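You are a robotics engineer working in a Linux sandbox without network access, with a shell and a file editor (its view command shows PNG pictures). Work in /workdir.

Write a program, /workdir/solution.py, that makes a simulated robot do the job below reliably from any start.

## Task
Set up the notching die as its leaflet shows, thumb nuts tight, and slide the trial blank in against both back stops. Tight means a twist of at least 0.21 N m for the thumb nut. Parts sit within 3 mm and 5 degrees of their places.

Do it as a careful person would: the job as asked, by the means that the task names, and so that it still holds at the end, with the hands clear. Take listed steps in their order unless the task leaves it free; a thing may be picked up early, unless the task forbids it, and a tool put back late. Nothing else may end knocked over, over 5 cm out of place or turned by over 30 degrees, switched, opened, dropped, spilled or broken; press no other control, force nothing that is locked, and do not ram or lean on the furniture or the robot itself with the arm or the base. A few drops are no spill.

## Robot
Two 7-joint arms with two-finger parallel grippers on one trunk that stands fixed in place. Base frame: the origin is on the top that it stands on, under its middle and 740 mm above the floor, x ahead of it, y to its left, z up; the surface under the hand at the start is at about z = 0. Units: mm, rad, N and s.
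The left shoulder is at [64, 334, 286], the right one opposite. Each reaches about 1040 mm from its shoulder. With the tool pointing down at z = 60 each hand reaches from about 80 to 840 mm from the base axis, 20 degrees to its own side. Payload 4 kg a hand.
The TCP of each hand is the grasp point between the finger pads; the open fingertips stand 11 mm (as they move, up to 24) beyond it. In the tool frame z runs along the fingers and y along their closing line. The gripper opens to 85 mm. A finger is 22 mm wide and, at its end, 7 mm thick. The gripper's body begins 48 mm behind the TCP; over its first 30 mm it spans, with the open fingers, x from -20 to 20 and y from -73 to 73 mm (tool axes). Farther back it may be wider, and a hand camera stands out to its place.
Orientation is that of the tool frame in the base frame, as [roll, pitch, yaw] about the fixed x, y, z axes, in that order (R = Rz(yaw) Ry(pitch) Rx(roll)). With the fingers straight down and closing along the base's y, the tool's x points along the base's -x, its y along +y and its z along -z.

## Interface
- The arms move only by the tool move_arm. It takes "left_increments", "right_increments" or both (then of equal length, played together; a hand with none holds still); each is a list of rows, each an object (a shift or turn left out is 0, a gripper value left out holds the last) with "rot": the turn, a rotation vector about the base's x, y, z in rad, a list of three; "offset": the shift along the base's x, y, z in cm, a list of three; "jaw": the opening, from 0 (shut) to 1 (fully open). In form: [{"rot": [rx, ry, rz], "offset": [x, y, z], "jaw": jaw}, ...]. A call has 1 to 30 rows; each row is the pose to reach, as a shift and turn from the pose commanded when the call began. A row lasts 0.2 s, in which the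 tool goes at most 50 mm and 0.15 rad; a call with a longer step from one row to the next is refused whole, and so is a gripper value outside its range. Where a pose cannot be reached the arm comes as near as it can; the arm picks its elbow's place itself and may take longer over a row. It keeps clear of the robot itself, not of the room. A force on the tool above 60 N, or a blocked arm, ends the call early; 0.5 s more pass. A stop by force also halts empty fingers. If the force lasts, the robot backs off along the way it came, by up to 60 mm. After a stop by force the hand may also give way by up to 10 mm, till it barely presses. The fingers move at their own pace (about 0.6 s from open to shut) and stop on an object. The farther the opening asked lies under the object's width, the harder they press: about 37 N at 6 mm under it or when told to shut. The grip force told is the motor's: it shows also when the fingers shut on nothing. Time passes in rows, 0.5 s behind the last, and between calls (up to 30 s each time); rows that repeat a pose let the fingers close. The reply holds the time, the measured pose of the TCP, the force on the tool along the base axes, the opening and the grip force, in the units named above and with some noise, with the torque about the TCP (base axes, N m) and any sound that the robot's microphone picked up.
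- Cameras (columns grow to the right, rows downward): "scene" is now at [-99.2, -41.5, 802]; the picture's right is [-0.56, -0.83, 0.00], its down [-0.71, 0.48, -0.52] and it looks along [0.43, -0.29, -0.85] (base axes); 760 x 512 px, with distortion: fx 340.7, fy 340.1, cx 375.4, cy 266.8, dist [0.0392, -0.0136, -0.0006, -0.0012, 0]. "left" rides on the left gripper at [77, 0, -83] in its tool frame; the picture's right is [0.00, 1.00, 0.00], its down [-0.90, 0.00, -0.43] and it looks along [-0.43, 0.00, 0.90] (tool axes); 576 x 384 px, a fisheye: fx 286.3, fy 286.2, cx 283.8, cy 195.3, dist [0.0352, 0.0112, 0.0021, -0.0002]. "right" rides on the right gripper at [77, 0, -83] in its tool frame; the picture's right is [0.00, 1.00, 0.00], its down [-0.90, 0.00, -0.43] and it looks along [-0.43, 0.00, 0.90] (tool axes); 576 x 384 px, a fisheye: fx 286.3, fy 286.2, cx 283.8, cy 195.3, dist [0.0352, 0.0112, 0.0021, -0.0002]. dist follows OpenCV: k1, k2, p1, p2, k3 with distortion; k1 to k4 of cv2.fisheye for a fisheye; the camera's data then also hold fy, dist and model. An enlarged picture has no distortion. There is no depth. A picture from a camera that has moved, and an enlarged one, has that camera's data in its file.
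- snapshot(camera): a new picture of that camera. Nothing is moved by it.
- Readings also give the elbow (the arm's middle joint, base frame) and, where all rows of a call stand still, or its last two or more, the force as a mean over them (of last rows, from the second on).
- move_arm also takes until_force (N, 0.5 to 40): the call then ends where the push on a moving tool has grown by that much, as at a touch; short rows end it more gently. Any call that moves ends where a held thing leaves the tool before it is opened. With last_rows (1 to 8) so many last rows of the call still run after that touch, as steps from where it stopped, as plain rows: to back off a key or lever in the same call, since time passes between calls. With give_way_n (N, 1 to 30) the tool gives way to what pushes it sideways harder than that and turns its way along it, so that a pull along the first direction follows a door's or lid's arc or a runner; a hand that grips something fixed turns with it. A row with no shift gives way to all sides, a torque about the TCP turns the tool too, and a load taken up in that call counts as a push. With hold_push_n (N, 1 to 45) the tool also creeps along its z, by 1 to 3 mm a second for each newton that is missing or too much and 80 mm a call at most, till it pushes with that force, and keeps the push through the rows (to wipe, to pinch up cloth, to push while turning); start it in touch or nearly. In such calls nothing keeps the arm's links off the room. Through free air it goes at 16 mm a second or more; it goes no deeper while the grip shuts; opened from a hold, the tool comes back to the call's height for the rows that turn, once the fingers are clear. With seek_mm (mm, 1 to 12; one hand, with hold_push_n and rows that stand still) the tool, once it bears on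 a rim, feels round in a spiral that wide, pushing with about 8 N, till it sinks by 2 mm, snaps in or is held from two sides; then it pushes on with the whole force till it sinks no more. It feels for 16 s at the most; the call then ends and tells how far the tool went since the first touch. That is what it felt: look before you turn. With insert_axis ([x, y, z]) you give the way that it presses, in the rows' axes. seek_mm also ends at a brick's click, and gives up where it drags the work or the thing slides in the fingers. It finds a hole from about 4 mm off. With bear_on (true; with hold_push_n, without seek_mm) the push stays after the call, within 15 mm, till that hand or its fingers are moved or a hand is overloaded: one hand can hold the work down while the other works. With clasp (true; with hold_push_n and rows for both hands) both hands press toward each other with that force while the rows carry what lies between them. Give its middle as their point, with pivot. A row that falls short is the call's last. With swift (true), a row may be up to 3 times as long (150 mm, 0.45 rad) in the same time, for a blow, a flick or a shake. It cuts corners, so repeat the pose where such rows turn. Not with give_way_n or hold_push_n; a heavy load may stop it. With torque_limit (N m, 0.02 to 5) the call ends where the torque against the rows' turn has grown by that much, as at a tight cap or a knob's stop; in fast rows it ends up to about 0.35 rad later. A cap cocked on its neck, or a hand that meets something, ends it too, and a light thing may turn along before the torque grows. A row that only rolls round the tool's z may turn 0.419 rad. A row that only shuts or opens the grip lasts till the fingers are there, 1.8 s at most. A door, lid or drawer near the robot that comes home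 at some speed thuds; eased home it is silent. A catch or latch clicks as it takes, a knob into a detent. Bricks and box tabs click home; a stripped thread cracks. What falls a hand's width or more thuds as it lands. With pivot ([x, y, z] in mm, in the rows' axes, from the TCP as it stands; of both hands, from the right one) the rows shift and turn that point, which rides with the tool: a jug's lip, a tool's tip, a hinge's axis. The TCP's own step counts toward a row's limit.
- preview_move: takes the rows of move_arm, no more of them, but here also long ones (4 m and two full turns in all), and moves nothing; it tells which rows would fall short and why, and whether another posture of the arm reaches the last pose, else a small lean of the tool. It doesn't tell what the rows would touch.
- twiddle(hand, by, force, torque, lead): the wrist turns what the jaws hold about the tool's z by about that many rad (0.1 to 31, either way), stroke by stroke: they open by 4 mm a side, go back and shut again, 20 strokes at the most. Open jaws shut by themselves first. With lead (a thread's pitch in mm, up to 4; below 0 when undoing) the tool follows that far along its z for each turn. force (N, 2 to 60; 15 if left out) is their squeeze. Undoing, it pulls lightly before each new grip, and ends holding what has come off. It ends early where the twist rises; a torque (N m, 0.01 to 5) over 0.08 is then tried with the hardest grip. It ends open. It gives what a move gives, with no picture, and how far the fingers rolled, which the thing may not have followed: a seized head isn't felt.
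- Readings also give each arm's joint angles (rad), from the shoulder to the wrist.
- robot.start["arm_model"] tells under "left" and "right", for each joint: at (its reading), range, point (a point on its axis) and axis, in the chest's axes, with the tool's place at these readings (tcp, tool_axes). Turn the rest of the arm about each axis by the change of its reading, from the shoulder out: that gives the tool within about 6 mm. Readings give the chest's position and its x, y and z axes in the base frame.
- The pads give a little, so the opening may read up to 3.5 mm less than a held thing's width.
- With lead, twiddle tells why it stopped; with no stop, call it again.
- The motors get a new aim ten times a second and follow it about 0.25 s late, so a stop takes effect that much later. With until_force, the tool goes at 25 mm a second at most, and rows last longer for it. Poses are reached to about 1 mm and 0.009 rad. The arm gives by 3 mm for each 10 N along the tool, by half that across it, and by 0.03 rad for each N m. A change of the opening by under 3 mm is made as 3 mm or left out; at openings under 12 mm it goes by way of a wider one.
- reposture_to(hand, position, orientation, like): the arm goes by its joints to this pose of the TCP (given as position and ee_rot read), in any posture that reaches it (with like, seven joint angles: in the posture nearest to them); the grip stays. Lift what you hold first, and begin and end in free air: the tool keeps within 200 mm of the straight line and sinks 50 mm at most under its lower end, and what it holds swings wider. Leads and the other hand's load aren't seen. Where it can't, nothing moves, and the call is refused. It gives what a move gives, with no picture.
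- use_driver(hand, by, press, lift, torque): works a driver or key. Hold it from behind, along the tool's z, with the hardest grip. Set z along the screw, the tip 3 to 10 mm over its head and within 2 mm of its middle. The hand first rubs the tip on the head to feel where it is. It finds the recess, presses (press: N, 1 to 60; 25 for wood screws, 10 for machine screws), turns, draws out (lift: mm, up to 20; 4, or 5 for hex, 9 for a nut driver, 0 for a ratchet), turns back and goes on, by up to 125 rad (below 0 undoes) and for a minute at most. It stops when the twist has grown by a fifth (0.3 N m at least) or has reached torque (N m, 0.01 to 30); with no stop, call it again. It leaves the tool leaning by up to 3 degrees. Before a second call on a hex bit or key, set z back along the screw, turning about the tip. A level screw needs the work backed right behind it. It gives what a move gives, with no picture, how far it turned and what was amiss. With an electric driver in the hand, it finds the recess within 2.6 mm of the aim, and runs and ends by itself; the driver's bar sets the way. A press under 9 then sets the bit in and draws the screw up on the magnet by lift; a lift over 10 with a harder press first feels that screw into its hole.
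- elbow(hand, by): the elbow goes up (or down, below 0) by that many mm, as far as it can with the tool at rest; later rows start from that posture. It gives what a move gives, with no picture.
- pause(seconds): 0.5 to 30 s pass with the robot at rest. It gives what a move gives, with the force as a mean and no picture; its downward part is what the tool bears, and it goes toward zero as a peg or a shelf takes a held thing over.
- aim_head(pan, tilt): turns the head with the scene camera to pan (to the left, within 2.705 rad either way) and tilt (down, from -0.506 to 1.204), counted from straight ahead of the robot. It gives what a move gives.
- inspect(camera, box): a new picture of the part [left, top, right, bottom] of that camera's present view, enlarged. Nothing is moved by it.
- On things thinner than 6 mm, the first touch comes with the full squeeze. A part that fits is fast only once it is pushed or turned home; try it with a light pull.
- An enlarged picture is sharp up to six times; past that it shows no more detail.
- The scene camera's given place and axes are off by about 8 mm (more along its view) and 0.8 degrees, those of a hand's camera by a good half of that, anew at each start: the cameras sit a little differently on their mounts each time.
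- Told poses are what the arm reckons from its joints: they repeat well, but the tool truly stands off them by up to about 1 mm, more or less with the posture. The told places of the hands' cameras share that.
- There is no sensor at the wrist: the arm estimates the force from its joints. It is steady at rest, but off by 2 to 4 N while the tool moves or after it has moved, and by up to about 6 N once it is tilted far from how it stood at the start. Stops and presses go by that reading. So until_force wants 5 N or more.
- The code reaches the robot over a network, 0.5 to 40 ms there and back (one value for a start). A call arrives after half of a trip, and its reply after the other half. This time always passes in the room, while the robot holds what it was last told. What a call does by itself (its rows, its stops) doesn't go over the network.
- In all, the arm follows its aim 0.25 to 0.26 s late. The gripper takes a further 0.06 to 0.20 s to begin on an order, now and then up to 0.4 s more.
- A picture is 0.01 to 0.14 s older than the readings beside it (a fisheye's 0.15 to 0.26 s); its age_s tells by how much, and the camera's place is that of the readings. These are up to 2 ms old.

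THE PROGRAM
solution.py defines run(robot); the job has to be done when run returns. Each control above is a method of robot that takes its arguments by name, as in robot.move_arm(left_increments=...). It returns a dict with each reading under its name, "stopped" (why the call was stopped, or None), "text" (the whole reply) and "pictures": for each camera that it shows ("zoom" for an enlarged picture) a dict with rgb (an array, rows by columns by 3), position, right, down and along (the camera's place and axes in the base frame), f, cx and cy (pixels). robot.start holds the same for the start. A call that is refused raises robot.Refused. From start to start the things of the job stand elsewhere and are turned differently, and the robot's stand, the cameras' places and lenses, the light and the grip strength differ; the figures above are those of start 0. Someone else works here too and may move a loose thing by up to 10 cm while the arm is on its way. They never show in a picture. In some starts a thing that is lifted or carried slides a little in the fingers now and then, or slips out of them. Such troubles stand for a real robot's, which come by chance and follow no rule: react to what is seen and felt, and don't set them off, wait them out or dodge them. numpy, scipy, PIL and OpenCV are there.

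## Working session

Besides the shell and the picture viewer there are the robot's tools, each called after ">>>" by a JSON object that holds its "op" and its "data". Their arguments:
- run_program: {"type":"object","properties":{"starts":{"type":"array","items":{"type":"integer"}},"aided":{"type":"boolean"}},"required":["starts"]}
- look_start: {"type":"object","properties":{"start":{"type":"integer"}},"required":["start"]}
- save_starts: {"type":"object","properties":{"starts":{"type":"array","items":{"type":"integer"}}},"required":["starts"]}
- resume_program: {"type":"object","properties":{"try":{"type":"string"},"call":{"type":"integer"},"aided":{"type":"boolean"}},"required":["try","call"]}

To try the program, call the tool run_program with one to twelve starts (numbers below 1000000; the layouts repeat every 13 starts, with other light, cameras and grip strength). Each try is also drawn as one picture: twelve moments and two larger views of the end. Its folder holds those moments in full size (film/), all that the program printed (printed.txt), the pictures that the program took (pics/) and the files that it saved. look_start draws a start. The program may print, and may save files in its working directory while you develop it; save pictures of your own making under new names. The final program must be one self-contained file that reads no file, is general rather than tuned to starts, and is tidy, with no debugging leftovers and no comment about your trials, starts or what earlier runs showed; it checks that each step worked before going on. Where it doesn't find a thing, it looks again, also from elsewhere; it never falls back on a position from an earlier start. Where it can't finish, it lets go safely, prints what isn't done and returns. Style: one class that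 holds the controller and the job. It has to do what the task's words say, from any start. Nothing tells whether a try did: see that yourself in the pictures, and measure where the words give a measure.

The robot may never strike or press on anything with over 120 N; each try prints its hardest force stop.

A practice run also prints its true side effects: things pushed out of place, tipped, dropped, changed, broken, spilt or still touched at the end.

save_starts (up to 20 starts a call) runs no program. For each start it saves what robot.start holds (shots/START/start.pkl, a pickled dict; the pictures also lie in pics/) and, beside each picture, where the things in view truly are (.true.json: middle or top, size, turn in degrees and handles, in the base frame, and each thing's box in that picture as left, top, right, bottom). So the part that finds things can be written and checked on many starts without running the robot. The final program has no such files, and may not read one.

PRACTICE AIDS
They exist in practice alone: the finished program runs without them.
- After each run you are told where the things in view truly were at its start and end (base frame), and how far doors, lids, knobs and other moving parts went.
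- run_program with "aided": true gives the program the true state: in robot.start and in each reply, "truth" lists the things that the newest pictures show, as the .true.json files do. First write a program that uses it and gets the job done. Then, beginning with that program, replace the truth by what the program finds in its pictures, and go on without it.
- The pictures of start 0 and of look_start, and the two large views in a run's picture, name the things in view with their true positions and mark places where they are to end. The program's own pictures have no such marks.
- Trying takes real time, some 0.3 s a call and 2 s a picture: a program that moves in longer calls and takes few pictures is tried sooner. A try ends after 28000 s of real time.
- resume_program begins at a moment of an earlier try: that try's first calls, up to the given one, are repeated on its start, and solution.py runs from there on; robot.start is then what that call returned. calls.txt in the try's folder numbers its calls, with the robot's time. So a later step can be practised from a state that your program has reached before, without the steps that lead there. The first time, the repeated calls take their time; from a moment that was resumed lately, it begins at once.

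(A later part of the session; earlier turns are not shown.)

```bash
cd /workdir/runs; grep -v "^#\|view" 015_start8/trace.txt | cut -c1-170 | grep -v ">> check_seat\|>> find\|>> put\|push_blank\|recover" | sed -n 1,200p | grep -A100 "bring_out" | grep -v "nut\|stripper" | head -70
```

```text
>> bring_out gauge [441.3, 174.8, 0.0] yaw 74.4 tilt 0.0
<< find [([441.0, 173.0, 0.0], 1.0)]
>> bring_out gauge [441.4, 173.2, 0.0] yaw 74.5 tilt 0.0
>> drag gauge [441.4, 173.2, 0.0] yaw 74.5 tilt 0.0 
<< find [([484.0, 195.0, 0.0], 0.89)]
>> pick gauge [484.3, 195.1, 0.0] yaw 75.7 tilt 0.0 left cost 1.65 tilt 15
<< pick True
<< check_seat [-0.1, 106.6, 63.3] yaw -179.8 tilt 0.1
<< find [([182.0, 456.0, 0.0], 1.0), ([426.0, -150.0, 0.0], 1.0)]
<< pick True
<< check_seat [0.4, 96.4, 71.6] yaw -0.5 tilt 0.0
<< find [([182.0, 456.0, 0.0], 1.0)]
<< pick True
<< check_seat [-0.2, -97.0, 71.1] yaw 179.9 tilt 0.4
<< find [([201.0, 79.0, 0.0], 0.96), ([204.0, 165.0, 0.0], 0.9)]
<< pick True
<< check_seat [0.1, -106.4, 88.5] yaw 150.0 tilt 0.1
<< find [([204.0, 165.0, 0.0], 0.9)]
<< pick True
<< check_seat [-0.1, 106.5, 88.4] yaw 90.0 tilt 0.0
STATE state_blank after call 139
>> see_blank
<< find [([394.0, 454.0, 40.0], 1.0)]
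<< see_blank [395.0, 455.6, 40.4] yaw 16.5 tilt 0.0
>> plan_blank blank [395.0, 455.6, 40.4] yaw 16.5 tilt 0.0 
<< plan_blank ('left', 'tip [-39.0, -45.0, 0.0] dir -45 roll 1', 1.25, 'tip [340.0, 444.0, 40.0] dir -58 roll 1')
>> pinch blank [395.0, 455.6, 40.4] yaw 16.5 tilt 0.0 
edge 0.9393939393939394 [ 0.    0.   -0.55  0.08 -0.36  0.  ]
>> lay_back 
>> see_blank
<< find [([388.0, 479.0, 40.0], 1.0)]
<< see_blank [391.9, 483.1, 40.4] yaw -17.5 tilt 0.0
>> plan_blank blank [391.9, 483.1, 40.4] yaw -17.5 tilt 0.0 
<< plan_blank ('left', 'tip [-36.0, -21.0, 0.0] dir 4 roll 1', 0.86, None)
>> pinch blank [391.9, 483.1, 40.4] yaw -17.5 tilt 0.0 
edge 1.0 [-0.01 -0.    0.92  0.07 -0.69 -0.  ]
>> feed
<< FAIL feed the left arm finds no free way
>> lay_back 
>> see_blank
<< find [([392.0, 483.0, 40.0], 1.0)]
<< see_blank [403.4, 482.3, 40.3] yaw -14.7 tilt 0.0
>> plan_blank blank [403.4, 482.3, 40.3] yaw -14.7 tilt 0.0 
<< plan_blank ('left', 'tip [-40.0, -35.0, 0.0] dir 1 roll 1', 1.17, None)
>> pinch blank [403.4, 482.3, 40.3] yaw -14.7 tilt 0.0 
edge 0.974025974025974 [-0.01 -0.    0.88  0.02 -0.77 -0.  ]
>> feed
<< FAIL feed the left arm finds no free way
>> lay_back 
>> see_blank
<< find [([403.0, 482.0, 40.0], 1.0)]
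<< see_blank [407.1, 482.5, 40.4] yaw -13.4 tilt 0.0
>> plan_blank blank [407.1, 482.5, 40.4] yaw -13.4 tilt 0.0 
<< plan_blank ('left', 'tip [-46.0, -36.0, 0.0] dir -15 roll -1', 0.75, None)
>> pinch blank [407.1, 482.5, 40.4] yaw -13.4 tilt 0.0 
edge 0.9833333333333333 [ 0.    0.    0.03 -0.36  0.58 -0.  ]
>> feed
REFUSED reposture_to it found no way there; nothing moved
<< FAIL feed reposture_to was refused: it found no way there; nothing moved
>> lay_back 
>> see_blank
<< find [([407.0, 483.0, 40.0], 1.0)]
<< see_blank [411.9, 482.6, 40.5] yaw -12.3 tilt 0.0
>> plan_blank blank [411.9, 482.6, 40.5] yaw -12.3 tilt 0.0 
<< plan_blank ('left', 'tip [-32.0, -71.0, -0.0] dir -16 roll 1', 1.31, None)
>> pinch blank [411.9, 482.6, 40.5] yaw -12.3 tilt 0.0 
edge 0.9692307692307692 [-0.01 -0.    0.43  0.29 -0.83 -0.  ]
>> feed
<< FAIL feed the left arm finds no free way
>> lay_back 
```

View /workdir/runs/015_start8/film.png

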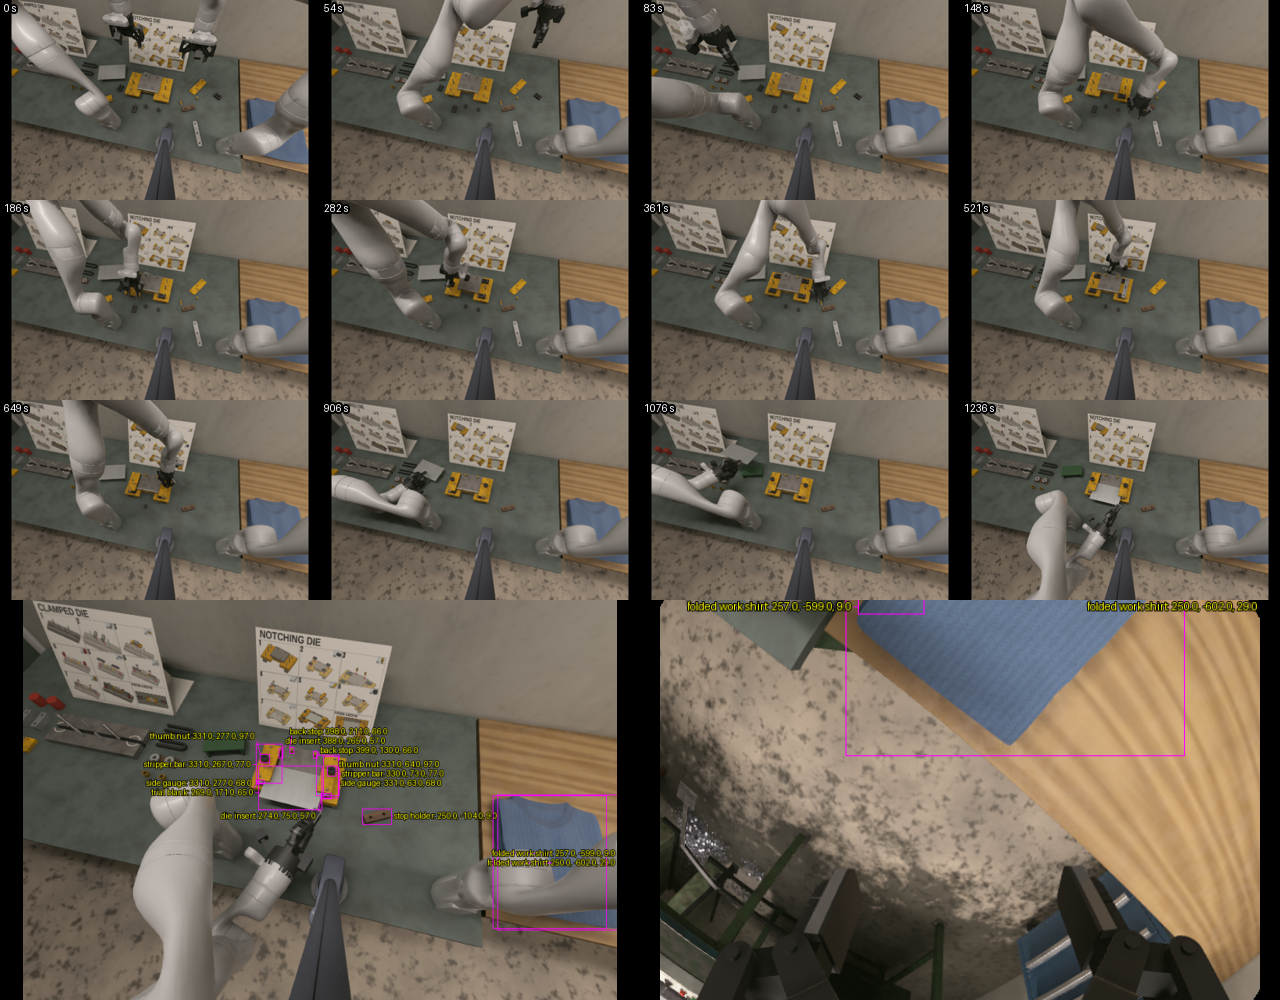

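```bash
cd /workdir && ls dev runs && wc -l dev/p*.py && cat dev/p1_geo.py
```

```text
dev:
a.txt
b.txt
base.py
build.py
col.py
dbg.py
e1.py
e2.py
e3.py
ed.py
kin.py
l1.png
l2.png
l3.png
lay.py
m.png
m2.png
m3.png
mont.py
o0.png
o1.png
o10.png
o11.png
o12.png
o13.png
o14.png
o15.png
o16.png
o17.png
o2.png
o3.png
o4.png
o5.png
o6.png
o7.png
o8.png
o9.png
p1_geo.py
p2_vis.py
p2b_det.py
p2c_job.py
p3_cls.py
p4_blank.py
par.pkl
sheet.py
sheet0.png
sheet12.png
sheet4.png
sheet8.png
sol.py
st.py
t1.py
t10.py
t11.py
t12.py
t13.py
t14.py
t15.py
t16.py
t2.py
t3.py
t4.py
t5.py
t6.py
t7.py
t8.py
t9.py
truth.py
vis0.py
vis1.py
vw.py
x1.py
x2.py
x3.py
x4.py
x5.py
x6.py

runs:
002_start1
003_start1
004_start1
005_start1
006_start1
008_start3
008_start8
009_start39
009_start40
009_start41
009_start43
009_start44
009_start46
009_start48
009_start50
009_start51
010_start1
011_start8
012_start8
013_start8
014_start1
014_start11
014_start8
015_start8
  301 dev/p1_geo.py
  150 dev/p2_vis.py
  165 dev/p2b_det.py
  134 dev/p2c_job.py
  789 dev/p3_cls.py
  260 dev/p4_blank.py
 1799 total
"""Sets up the notching die as its leaflet shows and slides the trial blank in.

Lengths are in mm, angles in rad, poses are 4 x 4 matrices in the base frame. The die's own
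frame lies on the bench midway between the two studs, with x towards the back stops.
"""
from contextlib import suppress
from functools import lru_cache
from itertools import product
from types import SimpleNamespace

import cv2
import numpy as np
from scipy import ndimage
from scipy.optimize import least_squares
from scipy.sparse.csgraph import dijkstra
from scipy.spatial import ConvexHull
from scipy.spatial.transform import Rotation

# ---------------------------------------------------------------------------- rigid motions

X, Y, Z = np.eye(3)


def turn(axis, angle=1.0):
    pose = np.eye(4)
    pose[:3, :3] = cv2.Rodrigues(np.asarray(axis, float) * angle)[0]
    return pose


def shift(x=0.0, y=0.0, z=0.0):
    pose = np.eye(4)
    pose[:3, 3] = x, y, z
    return pose


def inverse(pose):
    return np.linalg.inv(pose)


def moved(pose, points):
    return np.asarray(points) @ pose[:3, :3].T + pose[:3, 3]


def nudge(vector):
    """The pose for a shift and a rotation vector, given as six numbers."""
    return shift(*vector[:3]) @ turn(vector[3:])


def difference(start, end):
    """Shift and rotation vector, in base axes, that lead from one pose to another."""
    spin = Rotation.from_matrix(end[:3, :3] @ start[:3, :3].T).as_rotvec()
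    return np.r_[end[:3, 3] - start[:3, 3], spin]


def advanced(pose, vector):
    """The pose after a shift and a turn about its own origin, both in base axes."""
    result = turn(vector[3:]) @ pose
    result[:3, 3] = pose[:3, 3] + vector[:3]
    return result


def apart(one, other):
    """Distance and angle between two poses."""
    vector = difference(one, other)
    return np.linalg.norm(vector[:3]), np.linalg.norm(vector[3:])


def heading(vector):
    return np.arctan2(vector[1], vector[0])


def wrap(angle):
    return (angle + np.pi) % (2 * np.pi) - np.pi


DOWN = turn(Y, np.pi)

# ---------------------------------------------------------------------------- shapes


def solid(corners):
    """A convex body: its corners and its bounding planes, whose normals point outwards."""
    corners = np.asarray(corners, float)
    planes = np.unique(ConvexHull(corners).equations.round(6), axis=0)
    middle = corners.mean(0)
    return SimpleNamespace(corners=corners, planes=planes, middle=middle,
                           reach=np.linalg.norm(corners - middle, axis=1).max())


def placed(bodies, pose):
    back = inverse(pose)
    return [SimpleNamespace(corners=moved(pose, body.corners), planes=body.planes @ back,
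                            middle=moved(pose, body.middle), reach=body.reach) for body in bodies]


def rod(start, end, radius):
    across = np.linalg.svd([np.subtract(end, start)])[2][1:]
    return solid([point + spoke for point in (start, end) for spoke in circle(0, 0, radius, 10) @ across])


def prism(outline, low, high):
    return solid([(x, y, z) for x, y in outline for z in (low, high)])


def rectangle(x0, x1, y0, y1):
    return [(x0, y0), (x1, y0), (x1, y1), (x0, y1)]


def circle(x, y, radius, count=16):
    angles = np.arange(count) * 2 * np.pi / count
    return np.c_[x + radius * np.cos(angles), y + radius * np.sin(angles)]


def bevelled(x, y, dx, dy):
    """A rectangle of half sizes x and y with its corners cut by dx and dy."""
    half = [(x - dx, -y), (x, dy - y), (x, y - dy), (x - dx, y)]
    return half + [(-a, -b) for a, b in half]


def line(start, end, step):
    """Points along an edge, each followed by the edge's direction."""
    start, end = np.asarray(start, float), np.asarray(end, float)
    length = np.linalg.norm(end - start)
    count = max(1, round(length / step))
    points = start + np.outer((np.arange(count) + 0.5) / count, end - start)
    return np.c_[points, np.tile((end - start) / length, (count, 1))]


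def loop(outline, z, step=3.0):
    ring = [(x, y, z) for x, y in outline]
    return np.vstack([line(a, b, step) for a, b in zip(ring, ring[1:] + ring[:1])])


def rim(x, y, radius, z, count=16):
    spokes = circle(0, 0, 1, count)
    return np.c_[circle(x, y, radius, count), np.full(count, z),
                 -spokes[:, 1], spokes[:, 0], np.zeros(count)]


def shape(bodies, edges, barrels=()):
    """Bodies, sharp edges and upright cylinders (x, y, radius, low, high) of a thing."""
    corners = np.vstack([body.corners for body in bodies])
    return SimpleNamespace(bodies=bodies, edges=np.vstack(edges), barrels=barrels,
                           middle=(corners.min(0) + corners.max(0)) / 2,
                           size=corners.max(0) - corners.min(0))


def slab(outline, height, holes, step=3.0):
    """A flat part with its origin in the middle of its underside."""
    edges = [loop(outline, height - 0.4, step), loop(outline, 0.3, 2 * step)]
    return shape([prism(outline, 0, height)], edges + holes)


SHOE_TOP, PLATE_TOP, PIN_TOP, STUD_TOP = 50.0, 64.0, 84.0, 98.0
PIN_X, PIN_Y, STOP_X, STOP_Y = 57.0, 106.5, 67.0, 40.0
SHANK = 12.5


def die_shape():
    bodies = [prism(rectangle(-40, 90, -45, 45), 30, SHOE_TOP - 1),
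              prism(rectangle(-33.5, 84.5, -70, 70), SHOE_TOP, PLATE_TOP),
              prism(rectangle(-41, -33, -70, 70), SHOE_TOP, PLATE_TOP - 3)]
    edges = [loop(rectangle(-33.5, 84.5, -70, 70), PLATE_TOP - 0.2, 5),
             loop([(-85, 45), (-85, 143), (90, 143), (90, -143), (-85, -143), (-85, -45),
                   (-40, -45), (-40, 45)], SHOE_TOP - 2, 6)]
    barrels = []
    for side in (1, -1):
        bodies.append(prism(rectangle(-85, 90, 45 * side, 143 * side), 30, SHOE_TOP - 1))
        edges.append(rim(STOP_X, STOP_Y * side, 4.65, PLATE_TOP))
        for x, radius, tip, top in ((-PIN_X, 4, 2.4, PIN_TOP), (PIN_X, 4, 2.4, PIN_TOP),
                                    (0, 3.7, 3, STUD_TOP)):
            bodies.append(solid([(*p, z) for r, z in ((radius, SHOE_TOP), (radius, top - 4), (tip, top))
                                 for p in circle(x, PIN_Y * side, r, 8)]))
            edges.append(rim(x, PIN_Y * side, tip, top, 12))
            barrels.append((x, PIN_Y * side, radius, SHOE_TOP + 4, PIN_TOP - 5))
    return shape(bodies, edges, barrels)


SHAPES = {
    "die": die_shape(),
    "insert": slab(bevelled(24, 15, 1, 1), 14, [rim(11.5, 0, 4.75, 13.8, 20),
                                                loop(rectangle(-9.3, 2.5, -4.4, 4.4), 13.8, 1.5)], 2),
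    "gauge": slab(bevelled(74, 13, 9, 5), 8, [rim(-PIN_X, 0, 4.7, 7.8), rim(0, 0, 5.1, 7.8),
                                              rim(PIN_X, 0, 4.7, 7.8)]),
    "stripper": slab(bevelled(68, 23, 3, 3), 10, [rim(-PIN_X, 10, 4.6, 9.8, 24), rim(0, 10, 4.8, 9.8, 24),
                                                  rim(PIN_X, 10, 4.6, 9.8, 24)]),
    "nut": shape([prism(circle(0, 0, 13.6, 24), 0, 15)],
                 [rim(0, 0, 13.6, 15, 48), rim(0, 0, 13.6, 0, 36), rim(0, 0, 4.35, 15, 24)],
                 [(0, 0, 13.9, 1, 14)]),
    "stop": shape([prism(circle(0, 0, 4), 0, SHANK), prism(circle(0, 0, 7), SHANK, 29)],
                  [rim(0, 0, 6.7, 28.6, 32), rim(0, 0, 6.7, SHANK + 0.3, 24), rim(0, 0, 3.6, 0.3, 16)],
                  [(0, 0, 4, 1.5, SHANK - 0.5), (0, 0, 7, SHANK + 1.5, 27.5)]),
    "blank": shape([prism(rectangle(-60, 60, -92.5, 92.5), 0, 1)],
                   [loop(rectangle(-60, 60, -92.5, 92.5), 0.7, 4)]),
    "stand": shape([prism(rectangle(-40, 40, -70, 70), 0, 40)],
                   [loop(rectangle(-40, 40, -70, 70), 40, 4)]),
}

# ---------------------------------------------------------------------------- the robot

HANDS = ("left", "right")
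UPPER_ARM, FOREARM, WRIST = 420.8, 314.4, 309.5
SIGNS = {"left": np.array([-1, 1, 1, 1, 1, 1, 1]), "right": np.array([1, 1, -1, 1, -1, 1, -1])}
LIMITS = np.array([3.054, 2.199, 3.054, 2.53, 3.054, 2.042, 3.054])
CAMERA = shift(77, 0, -83) @ turn(Y, -0.4447) @ turn(Z, np.pi / 2)
OPEN = 85.0
TRUNK = [((0, 0, 0), (0, 0, 20), 58), ((35, 0, 125), (-60, 0, 110), 40),
         ((0, 0, 60), (-125, 0, 760), 30), ((-150, 0, 800), (-150, 0, 860), 110)]


def forward(shoulder, joints):
    """Elbow, wrist and tool pose of an arm."""
    q = joints
    upper = shift(*shoulder) @ turn(Z, q[0]) @ turn(Y, q[1]) @ turn(Z, q[2]) @ shift(z=UPPER_ARM)
    fore = upper @ turn(Y, q[3]) @ shift(z=FOREARM)
    tool = fore @ turn(Z, q[4]) @ turn(Y, q[5]) @ turn(Z, q[6] + np.pi) @ shift(z=WRIST)
    return upper[:3, 3], fore[:3, 3], tool


def links(shoulder, joints):
    """Column, upper arm, forearm and wrist of an arm, each as its two ends and its radius."""
    elbow, wrist, tool = forward(shoulder, joints)
    return [(shoulder * (1, 1, 0), shoulder, 48), (shoulder, elbow, 50), (elbow, wrist, 44),
            (wrist, moved(tool, (0, 0, -140)), 44)]


def ball_joint(pose):
    """The two sets of angles about z, y and z that make up a rotation."""
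    lean = np.arccos(np.clip(pose[2, 2], -1, 1))
    if lean < 1e-4:
        return [np.array([heading(pose[:3, 0]), 0, 0])]
    first, last = heading(pose[:3, 2]), np.arctan2(pose[2, 1], -pose[2, 0])
    return [np.array([first, lean, last]), wrap(np.array([first + np.pi, -lean, last + np.pi]))]


def postures(shoulder, tool, swivels=np.linspace(-0.9, 0.9, 7)):
    """Sets of joint angles that reach a tool pose with the elbow swung that far from the top."""
    reach = tool[:3, 3] - WRIST * tool[:3, 2] - shoulder
    span = np.linalg.norm(reach)
    if not 200 < span < UPPER_ARM + FOREARM - 8:
        return []
    bend = np.arccos((span ** 2 - UPPER_ARM ** 2 - FOREARM ** 2) / (2 * UPPER_ARM * FOREARM))
    lead = np.arctan2(FOREARM * np.sin(bend), UPPER_ARM + FOREARM * np.cos(bend))
    aimed, flange = turn(Z, heading(reach)) @ turn(Y, np.arccos(reach[2] / span)), tool @ turn(Z, np.pi)
    found = []
    for swivel in swivels:
        upper = aimed @ turn(Z, swivel) @ turn(Y, -lead)
        wrists = ball_joint((upper @ turn(Y, bend)).T @ flange)
        found += [np.r_[arm, bend, wrist] for arm in ball_joint(upper) for wrist in wrists]
    return sorted((q for q in found if (abs(q) < LIMITS - 0.07).all()), key=strain)


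def strain(joints):
    """How awkward a posture is: rolled links, and joints near their ends."""
    return 0.5 * (abs(joints[2]) + abs(joints[4])) + 3 * np.maximum(0, abs(joints) - LIMITS + 0.3).sum()


def fingertip(opening):
    """How far the fingertips stand beyond the TCP."""
    return np.sqrt(57.5 ** 2 - (opening / 2 - 5.7) ** 2) - 33


@lru_cache(maxsize=None)
def gripper(opening):
    """The gripper in the tool frame: its bodies, points on their faces, and both pads."""
    def bar(start, end, thickness, width):
        along = np.subtract(end, start)
        frame = shift(0, *start) @ turn(X, -np.arctan2(*along))
        return frame, (-width, width), (-thickness, thickness), (-4, np.linalg.norm(along) + 4), 8

    pad, tip = opening / 2, fingertip(opening)
    swing = 0.699 - np.arcsin((pad - 5.7) / 57.5)
    knuckle = np.array([30.6 + 31.7 * np.cos(swing - 0.12), -83.5 + 31.7 * np.sin(swing - 0.12)])
    inner, outer = np.array([pad + 7.5, tip - 44]), np.array([pad + 24.5, tip - 51])
    boxes = []
    for side in (1, -1):
        mirror = np.array([side, 1])
        boxes += [(np.eye(4), (-11, 11), (side * pad, side * (pad + 7)), (tip - 38, tip), 5.5),
                  (np.eye(4), (-9, 9), (side * (pad + 7), side * (pad + 13)), (tip - 44, tip - 6), 6),
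                  bar(inner * mirror, outer * mirror, 7, 13.5),
                  bar(outer * mirror, knuckle * mirror, 7, 14),
                  bar(inner * mirror, np.array([13.2, -77.5]) * mirror, 6, 19.5)]
    boxes += [(np.eye(4), (-20, 20), (-24, 24), (-70, -48), 12),
              (np.eye(4), (-22, 22), (-44, 44), (-100, -68), 15),
              (np.eye(4), (-56, -30), (-19, 19), (-124, -88), 13),
              (np.eye(4), (64, 99), (-14, 14), (-118, -80), 12),
              (np.eye(4), (38, 80), (-46, 46), (-182, -140), 15)]
    bodies, points = [], []
    for frame, *spans, step in boxes:
        ticks = [np.linspace(a, b, int(np.ceil(abs(b - a) / step)) + 1) for a, b in spans]
        grid = np.array(list(product(*ticks)))
        on_face = np.any([np.isin(grid[:, k], spans[k]) for k in range(3)], axis=0)
        points.append(moved(frame, grid[on_face]))
        bodies.append(solid(moved(frame, list(product(*spans)))))
    return SimpleNamespace(bodies=bodies[:-2], points=np.vstack(points))


def segment_distance(points, start, end):
    start, along = np.asarray(start, float), np.subtract(end, start)
    share = np.clip((points - start) @ along / (along @ along), 0, 1)
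    return np.linalg.norm(points - start - np.outer(share, along), axis=1)
```

```bash
cd /workdir && cat dev/p2c_job.py dev/p4_blank.py
```

```text
# ---------------------------------------------------------------------------- the leaflet's steps

GAUGE_TOP = PLATE_TOP + SHAPES["gauge"].size[2]
STRIPPER_TOP = GAUGE_TOP + SHAPES["stripper"].size[2]
THREAD = 7.5
STEPS = {
    "insert": [shift(x, side * (PIN_Y - 11.5), SHOE_TOP) @ turn(Z, side * np.pi / 2)
               for x in (PIN_X, -PIN_X) for side in (1, -1)],
    "stop": [shift(STOP_X, side * STOP_Y, PLATE_TOP - SHANK) for side in (1, -1)],
    "gauge": [shift(0, side * PIN_Y, PLATE_TOP) for side in (1, -1)],
    "stripper": [turn(Z, yaw) @ shift(0, PIN_Y - 10, GAUGE_TOP) for yaw in (0, np.pi)],
    "nut": [shift(0, side * PIN_Y, STRIPPER_TOP + THREAD) for side in (1, -1)],
}
ALIKE = {"insert": [0], "stripper": [0], "gauge": [0, np.pi], "nut": YAWS, "stop": YAWS}
FREE_ABOVE = {"insert": PIN_TOP, "stop": PLATE_TOP, "gauge": STUD_TOP, "stripper": STUD_TOP, "nut": STUD_TOP}
TILTS = np.radians([0, 15, -15, 28, -28, 40, -40, 50, -50])
TIP_GAP = 1.6


def grasps(kind, pose, tilts=TILTS):
    """Ways to pinch a resting thing: a cost, the tool's pose in the thing's frame, and the width."""
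    size, yaw = SHAPES[kind].size, heading(pose[:3, 0])
    low, high = pose[2, 3], pose[2, 3] + size[2]
    if kind == "stop" and pose[2, 2] < 0.7:
        low, high = pose[2, 3] - 7, pose[2, 3] + 7
        holds = [(0, moved(pose, (0, 0, 24.5)), heading(pose[:3, 2]) + flip, size[1]) for flip in (0, np.pi)]
    elif kind in ROUND:
        low += SHANK if kind == "stop" else 1.5
        holds = [(0, pose[:3, 3], angle, size[1]) for angle in YAWS]
    else:
        offsets = (0, 10, -10) if kind == "insert" else (0, 14, -14, 28, -28, 42, -42)
        holds = [(abs(x) / 20, moved(pose, (x, 0, 0)), yaw + flip, size[1]) for x in offsets for flip in (0, np.pi)]
        if kind == "insert":
            holds += [(1, pose[:3, 3], yaw + side * np.pi / 2, size[0]) for side in (1, -1)]
    found = []
    for (cost, point, angle, width), tilt in product(holds, tilts):
        facing = turn(Z, angle) @ turn(Y, tilt) @ DOWN
        pad = moved(facing, list(product(np.linspace(-11, 11, 23), [0], fingertip(width) - np.arange(38))))
        height = low + TIP_GAP - pad[:, 2].min()
        touch = pad[pad[:, 2] + height < high, :2].mean(0)
        found.append((cost + 2 * tilt ** 2, inverse(pose) @ shift(*(point[:2] - touch), height) @ facing, width))
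    return sorted(found, key=lambda grasp: grasp[0])


def cargo(kind, grip):
    """Points of a held thing in the tool's frame."""
    return moved(inverse(grip), SHAPES[kind].edges[::2, :3])


def seating(kind, seat, grip, width):
    """The tool pose that brings a held thing onto a seat, or as near as the fingertips allow."""
    tips = moved(seat @ grip, [(x, 0, fingertip(width)) for x in (-11, 11)])[:, 2].min()
    ground = 0 if seat[2, 2] < 0.7 else seat[2, 3] + SHANK * (kind == "stop")
    return shift(z=max(0, ground + 1 - tips)) @ seat @ grip


def misplaced(kind, pose, seat):
    """How far a thing is from a seat, in mm and rad, leaving out turns that change nothing."""
    length, angle = apart(pose, seat)
    return length, np.arccos(min(1, pose[:3, 2] @ seat[:3, 2])) if kind in ROUND else angle


def pressings(kind, pose):
    """Ways to set the fingertips on top of a resting thing: a cost, the tool's pose and its opening."""
    size, found = SHAPES[kind].size, []
    top = moved(pose, SHAPES[kind].bodies[-1].corners)[:, 2].max()
    middle = moved(pose, SHAPES[kind].bodies[-1].middle)
    long, frame = size[0] > 60, shift(*middle[:2], top) @ turn(Z, heading(pose[:3, 0]))
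    spots = product((0, 0.15, -0.15, 0.3, -0.3), (0, 0.25, -0.25)) if kind not in ROUND else [(0, 0)]
    for (x, y), yaw, tilt in product(spots, YAWS, TILTS[[0, 3, 4, 7, 8]] * 0.9):
        opening = 30 * int(long and abs(np.sin(yaw)) > 0.99)
        tip = shift(-11 * np.sign(tilt), 0, -fingertip(opening))
        tool = frame @ shift(x * size[0], y * size[1]) @ turn(Z, yaw) @ turn(Y, tilt) @ DOWN @ tip
        found.append((3 * abs(x) + 2 * abs(y) + abs(tilt) + 0.6 * (long and not opening), tool, opening))
    return sorted(found, key=lambda pressing: pressing[0])


# ---------------------------------------------------------------------------- the blank

STAND = shift(15, 0, -SHAPES["stand"].size[2])
HOME = shift(z=PLATE_TOP)
PINCH_OPENING = 48
PAD = np.array(list(product((-11, -5, 0, 5, 11), [0], fingertip(1) - np.arange(0, 38, 3))))


def level(x, y, z, yaw, roll):
    """The pose of a level tool that closes upright, with its shut fingertips at a point."""
    return shift(x, y, z + 0.5) @ turn(Z, yaw) @ turn(Y, np.pi / 2) @ turn(Z, roll) @ shift(z=-fingertip(1))


def off_stand(stand, tool):
    """How far a level tool's pads are from the stand's sides."""
    return (abs(moved(inverse(stand) @ tool, PAD)[:, :2]) - SHAPES["stand"].size[:2] / 2).max(1).min()


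def ledge_tools(stand):
    """Level tool poses all round the stand, with the lower finger as near to it as is safe."""
    for yaw, aside, roll in product(np.arange(24) * np.pi / 12, range(-70, 71, 14), (np.pi / 2, -np.pi / 2)):
        tool = stand @ turn(Z, yaw) @ level(-130, aside, SHAPES["stand"].size[2], 0, roll)
        for _ in range(8):
            tool = tool @ shift(z=off_stand(stand, tool) - 6)
        if off_stand(stand, tool) < 7:
            yield tool


def pitched(stand, tool):
    """A level tool pose, tipped about the stand's far corner until the gripper clears the bench."""
    corners = moved(stand, SHAPES["stand"].bodies[0].corners)
    pivot = shift(*corners[(corners @ (tool[:3, 2] + Z)).argmax()])
    for pitch in np.arange(0.08, 0.4, 0.015):
        result = pivot @ turn(np.cross(Z, tool[:3, 2]), pitch) @ inverse(pivot) @ tool
        if moved(result, gripper(PINCH_OPENING).points)[:, 2].min() > 8:
            break
    return result


def pinch_cost(grip):
    """How poor a hold on the blank's faces is: infinite if it is too shallow, or the blank is in the way."""
    share = (abs(moved(grip, PAD)[:, :2]) < SHAPES["blank"].size[:2] / 2).all(1).mean()
    if not 0.38 < share < 0.95:
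        return np.inf
    points = cargo("blank", grip)
    gap = min((points @ body.planes[:, :3].T + body.planes[:, 3]).max(1).min() for body in gripper(PINCH_OPENING).bodies)
    return 2 * max(0, 0.7 - share) + np.linalg.norm(grip[:2, 3]) / 100 if gap > 6 else np.inf


def feeding(x, z):
    """The blank's pose in the die's frame, nose down a little, with its leading edge at x and z."""
    return shift(x, 0, z) @ turn(Y, 0.06) @ shift(-SHAPES["blank"].size[0] / 2)


FEED = [feeding(-85, 67.5), feeding(-55, 67.5), feeding(3, 65)]

    # ------------------------------------------------------------------ the blank

    def aloft(self, hand, tool):
        """A pose above that of a level tool, and farther out where the arm cannot fold that close."""
        reach = moved(tool, (0, 0, -WRIST)) + 60 * Z - self.shoulder[hand]
        stretch = max(0, np.sqrt(max(0, 285 ** 2 - reach[2] ** 2)) / np.hypot(*reach[:2]) - 1)
        return shift(*(stretch * reach[:2]), 60) @ tool

    def plan_ledge(self, hand, stand, flat, around, grip=None):
        """The way of a level tool to the blank's overhang: empty, or with the blank in a given grip."""
        tool = pitched(stand, flat)
        outside = shift(*(-45 * flat[:3, 2])) @ tool
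        empty = [(self.aloft(hand, outside), PINCH_OPENING, None), (outside, PINCH_OPENING, None)]
        laden = [(self.aloft(hand, tool), 1, None if grip is None else cargo("blank", grip))]
        stations = empty + [(tool, PINCH_OPENING, None)] + laden
        way = self.way(hand, stations if grip is None else stations[::-1], around)
        return way and SimpleNamespace(**vars(way), hand=hand, flat=flat, tool=tool, outside=outside)

    def plan_feed(self, hand, grip, around):
        """The way of a hand that leads the blank into the die and draws back, or None."""
        tools = [self.die @ pose @ grip for pose in FEED]
        outside = tools[-1] @ shift(z=-45)
        stations = [(self.aloft(hand, tools[0]), 1, cargo("blank", grip))] + [(tool, 12, None) for tool in tools]
        return self.way(hand, stations + [(outside, 12, None), (self.aloft(hand, outside), 12, None)], around)

    def plan_blank(self, blank, stand):
        """How to pinch the blank, and how to lay it back on its stand if no grip also suits the die."""
        around = {hand: self.surroundings(hand, blank) for hand in HANDS}
        ledges = [self.plan_ledge(hand, stand, flat, around[hand]) for flat in ledge_tools(stand) for hand in HANDS]
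        ledges = [ledge for ledge in ledges if ledge]
        for ledge in ledges:
            ledge.grip = inverse(blank.pose) @ ledge.flat
            ledge.cost += (ledge.hand not in self.mount) + 3 * any(
                apart(ledge.flat, failed)[0] < 8 and apart(ledge.flat, failed)[1] < 0.1 for failed in blank.failed)
        pinches = [(ledge.cost + pinch_cost(ledge.grip), ledge) for ledge in ledges]
        pinches = sorted((pinch for pinch in pinches if pinch[0] < np.inf), key=lambda pinch: pinch[0])
        feeds = [(cost, ledge, self.plan_feed(ledge.hand, ledge.grip, around[ledge.hand])) for cost, ledge in pinches]
        direct = [(cost + feed.cost, ledge) for cost, ledge, feed in feeds if feed]
        if direct:
            return min(direct, key=lambda option: option[0])[1], None
        options = []
        for hand, y, yaw, roll in product(HANDS, range(-70, 71, 14), range(-3, 4), (np.pi / 2, -np.pi / 2)):
            grip = level(-34, y, 0, yaw * np.pi / 12, roll)
            feed = pinch_cost(grip) < np.inf and self.plan_feed(hand, grip, around[hand])
            for ledge in (ledge for ledge in ledges if feed and ledge.hand == hand):
                pose = ledge.flat @ inverse(grip)
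                margin = (SHAPES["stand"].size[:2] / 2 - abs((inverse(stand) @ pose)[:2, 3])).min()
                if pose[2, 2] > 0 and margin > 15:
                    options.append((ledge.cost + feed.cost + pinch_cost(grip) + 20 / margin, pose))
        for _, pose in sorted(options, key=lambda option: option[0]):
            for _, ledge in pinches:
                flat = pose @ ledge.grip
                back = off_stand(stand, flat) > 5 and self.plan_ledge(ledge.hand, stand, flat, around[ledge.hand], ledge.grip)
                if back:
                    return ledge, back
        raise RuntimeError("no hand can pinch the blank so that it goes into the die")

    def see_blank(self):
        """Measures the blank from two sides; returns it and its stand."""
        blank, views = self.find("blank")[0], []
        for _ in range(2):
            views.append(self.look_from_afar(list(self.mount), blank.pose[:3, 3], 320, 260, [v.eye for v in views]))
            self.take_in(views[-1])
        pose, share = align(views, "blank", blank.pose, (3, 3, 0.7, 0, 0, 0.03), self.bodies(blank))
        if share < 0.6 or not self.knows(blank):
            self.forget(blank)
            raise RuntimeError("the blank is not where it was")
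        blank.pose = pose
        if self.stand is None:
            self.stand = SimpleNamespace(kind="stand", pose=shift(z=-(pose @ STAND)[2, 3]) @ pose @ STAND, loose=False)
            self.things.append(self.stand)
        return blank

    def pinch(self, blank, ledge):
        """Takes the blank by its faces where it overhangs the stand."""
        hand, views = ledge.hand, []
        self.travel(hand, ledge.joints, PINCH_OPENING)
        for near in (False, True):
            if near:
                self.move(hand, ledge.outside, step=12, rest=2)
            views.append(self.look(hand, blank.pose[:3, 3], 200))
        pose, share = align(views, "blank", blank.pose, (3, 3, 2, 0, 0, 0.02), self.bodies(blank))
        blank.failed.append(ledge.flat)
        if share < 0.5 or apart(pose, blank.pose)[0] > 9:
            raise RuntimeError("the blank lies otherwise than it was seen")
        if self.follow(hand, [ledge.tool], step=5, rest=1, until_force=8):
            self.move(hand, ledge.outside, step=8)
            raise RuntimeError("the fingers met something under the blank")
        self.load = SimpleNamespace(thing=blank, hand=hand, width=1, grip=ledge.grip)
        self.set_jaws(hand, 0)
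        self.move(hand, shift(z=15) @ ledge.tool, self.aloft(hand, ledge.tool), step=8, rest=2)
        self.mat |= footprint(placed(SHAPES["blank"].bodies, blank.pose), 0) & ~self.stuff
        self.see_edge(self.look(hand, moved(self.tool(hand), (0, 0, 60)), 200))

    def see_edge(self, view):
        """Measures how the blank droops in the fingers, from the camera that sees it edge on."""
        load = self.load
        tool = self.tool(load.hand)
        pose, share = align([view], "blank", tool @ inverse(load.grip), (0, 1, 0, 0.02, 0, 0.02), frame=tool)
        trace('edge', share, np.round(difference(load.grip, inverse(pose) @ tool) * (1, 1, 1, 57, 57, 57), 2))

    def lay_back(self, ledge):
        """Lays the held blank on its stand."""
        hand, blank = ledge.hand, self.load.thing
        self.travel(hand, ledge.joints)
        self.move(hand, shift(z=15) @ ledge.tool, step=10)
        self.follow(hand, [ledge.tool], step=3, rest=1, until_force=8)
        blank.pose, blank.doubt, self.load = ledge.flat @ inverse(self.load.grip), np.inf, None
        for opening in (16, 32, PINCH_OPENING):
            self.set_jaws(hand, opening)
        self.move(hand, ledge.outside, self.aloft(hand, ledge.outside), step=8)

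    def feed(self):
        """Leads the held blank more than half way in under the strippers and lets go of it."""
        load, hand = self.load, self.load.hand
        way = self.plan_feed(hand, load.grip, self.surroundings(hand))
        if way is None:
            raise RuntimeError("the blank cannot be led into the die as it is held")
        self.travel(hand, way.joints)
        poses = [self.die @ pose for pose in FEED]
        self.move(hand, poses[0] @ load.grip, step=10, rest=2)
        self.see_edge(self.look(hand, moved(self.tool(hand), (0, 0, 60)), 200))
        stopped = self.follow(hand, [pose @ load.grip for pose in poses[1:]], step=4.5, rest=1, until_force=10)
        self.look(hand, moved(self.tool(hand), (0, 0, 60)), 200)
        if stopped:
            self.move(hand, poses[0] @ load.grip, self.aloft(hand, poses[0] @ load.grip), step=8)
            raise RuntimeError("the blank does not go in under the strippers")
        self.load, load.thing.loose = None, False
        load.thing.pose = self.die @ HOME @ shift((inverse(self.die) @ poses[-1])[0, 3])
        self.set_jaws(hand, 14)
        outside = poses[-1] @ load.grip @ shift(z=-45)
        self.move(hand, outside, self.aloft(hand, outside), step=8)
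        self.blank = load.thing

    def start_blank(self):
        """Gets the blank from its stand into the mouth of the die, if need be by way of a second grip."""
        blank = self.see_blank()
        ledge, back = self.plan_blank(blank, self.stand.pose)
        self.pinch(blank, ledge)
        if back:
            self.lay_back(back)
            return False
        self.feed()
        return True

    def push_blank(self):
        """Pushes the blank on with the shut fingers; tells whether a picture shows it at both stops."""
        blank, options = self.blank, []
        height = PLATE_TOP - 10 + fingertip(0)
        for hand, yaw in product(self.mount, (0, np.pi)):
            tools = [self.die @ shift(x - 71, 0, height + z) @ turn(Z, yaw) @ DOWN
                     for x, z in ((-85, 110), (-85, 0), (0, 0), (-10, 110))]
            way = self.way(hand, [(tool, 0, None) for tool in tools], self.surroundings(hand, blank))
            options += [(way.cost + (hand != self.active) + 0.3 * (yaw > 0), hand, way.joints, tools)] if way else []
        if not options:
            raise RuntimeError("no hand can get behind the blank")
        _, hand, joints, tools = min(options, key=lambda option: option[0])
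        self.travel(hand, joints, 0)
        offset = self.blank_offset(hand)
        behind = shift(*(offset[0] - 15) * self.die[:3, 0]) @ tools[2]
        self.move(hand, shift(z=110) @ behind, shift(z=30) @ behind, step=25)
        if self.follow(hand, [behind], step=5, until_force=7):
            raise RuntimeError("the fingers met something behind the blank")
        self.follow(hand, [shift(*3 * self.die[:3, 0]) @ tools[2]], step=4.5, rest=1, until_force=7)
        self.move(hand, shift(*-10 * self.die[:3, 0]) @ self.tool(hand), tools[3], step=15, rest=2)
        offset = self.blank_offset(hand)
        return offset[0] > -1.2 and abs(offset[2]) < 2.5 and abs(offset[5]) < 0.012

    def blank_offset(self, hand):
        """How far the blank in the die is from home, along and about the die's axes."""
        view = self.look(hand, moved(self.die, (-30, 0, PLATE_TOP)), 190)
        die, fits = self.see_die(view), []
        for x in (0, -20, -40, -60):
            fits.append(align([view], "blank", die @ shift(x) @ HOME, (6, 0.3, 0.5, 0, 0, 0.005), self.bodies(self.blank)))
        pose, share = max(fits, key=lambda fit: fit[1])
        if share < 0.5:
            raise RuntimeError("the blank is not seen in the die")
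        self.blank.pose = self.die @ inverse(die) @ pose
        return difference(HOME, inverse(die) @ pose)

    # ------------------------------------------------------------------ the job

    def fit_one(self, kind, seats):
        """Tries to put a part on one of the empty seats, which then leaves the list."""
        things = self.find(kind)[:len(seats)]
        plans = [plan for plan in (self.plan_pick(thing, seats) for thing in things) if plan]
        if not plans:
            self.bring_out(things[0])
            return False
        plan = min(plans, key=lambda plan: plan.cost)
        if not self.pick(plan):
            return False
        seats.pop(self.put(seats))
        return True

    def recover(self):
        """After a mishap: gets the hand up into free air and rid of what it holds."""
        hand, load = self.active, self.load
        if load and not self.holding():
            load.thing.pose, self.load = self.tool(hand) @ inverse(load.grip), None
            self.forget(load.thing)
        if hand and self.tool(hand)[2, 3] < 150:
            self.follow(hand, [self.aloft(hand, self.tool(hand))], step=8, until_force=20)
        if self.load and load.thing.kind == "blank":
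            flat = load.thing.pose @ load.grip
            back = self.plan_ledge(hand, self.stand.pose, flat, self.surroundings(hand), load.grip)
            if back is None:
                raise RuntimeError("the blank cannot be laid back")
            self.lay_back(back)
        elif self.load:
            self.set_aside(self.free_spots(load.thing))

    def persist(self, step, *arguments):
        """Repeats a step until it tells that it is done."""
        for _ in range(TRIES):
            try:
                if self.load:
                    self.recover()
                if step(*arguments):
                    return
            except RuntimeError as mishap:
                print(f"Trying again, since {mishap}.")
                with suppress(RuntimeError):
                    self.recover()
        raise RuntimeError("it did not work in many tries")

    def give_up(self):
        """Lowers what a hand holds until it rests on something, and lets go."""
        if self.load:
            hand = self.load.hand
            self.follow(hand, [shift(z=10 - self.tool(hand)[2, 3]) @ self.tool(hand)], step=5, until_force=8)
            self.let_go(80)

    def work(self):
        try:
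            self.persist(self.find_die)
            self.survey(self.die[:2, 3] + PLACES, 460)
            for kind, seats in STEPS.items():
                seats = [self.die @ seat for seat in seats]
                while seats:
                    self.persist(self.fit_one, kind, seats)
                self.undone.pop(0)
            for nut in [thing for thing in self.things if thing.kind == "nut" and not thing.loose]:
                self.persist(self.tighten, nut)
            self.undone.pop(0)
            self.persist(self.start_blank)
            self.persist(self.push_blank)
            print("The die is set up and the blank is in.")
        except RuntimeError as reason:
            print(f"Stopped, since {reason}. Not done: {', '.join(self.undone)}.")
            with suppress(RuntimeError):
                self.give_up()
        with suppress(RuntimeError):
            for hand in HANDS:
                self.park(hand)


def run(robot):
    DieSetter(robot).work()
```

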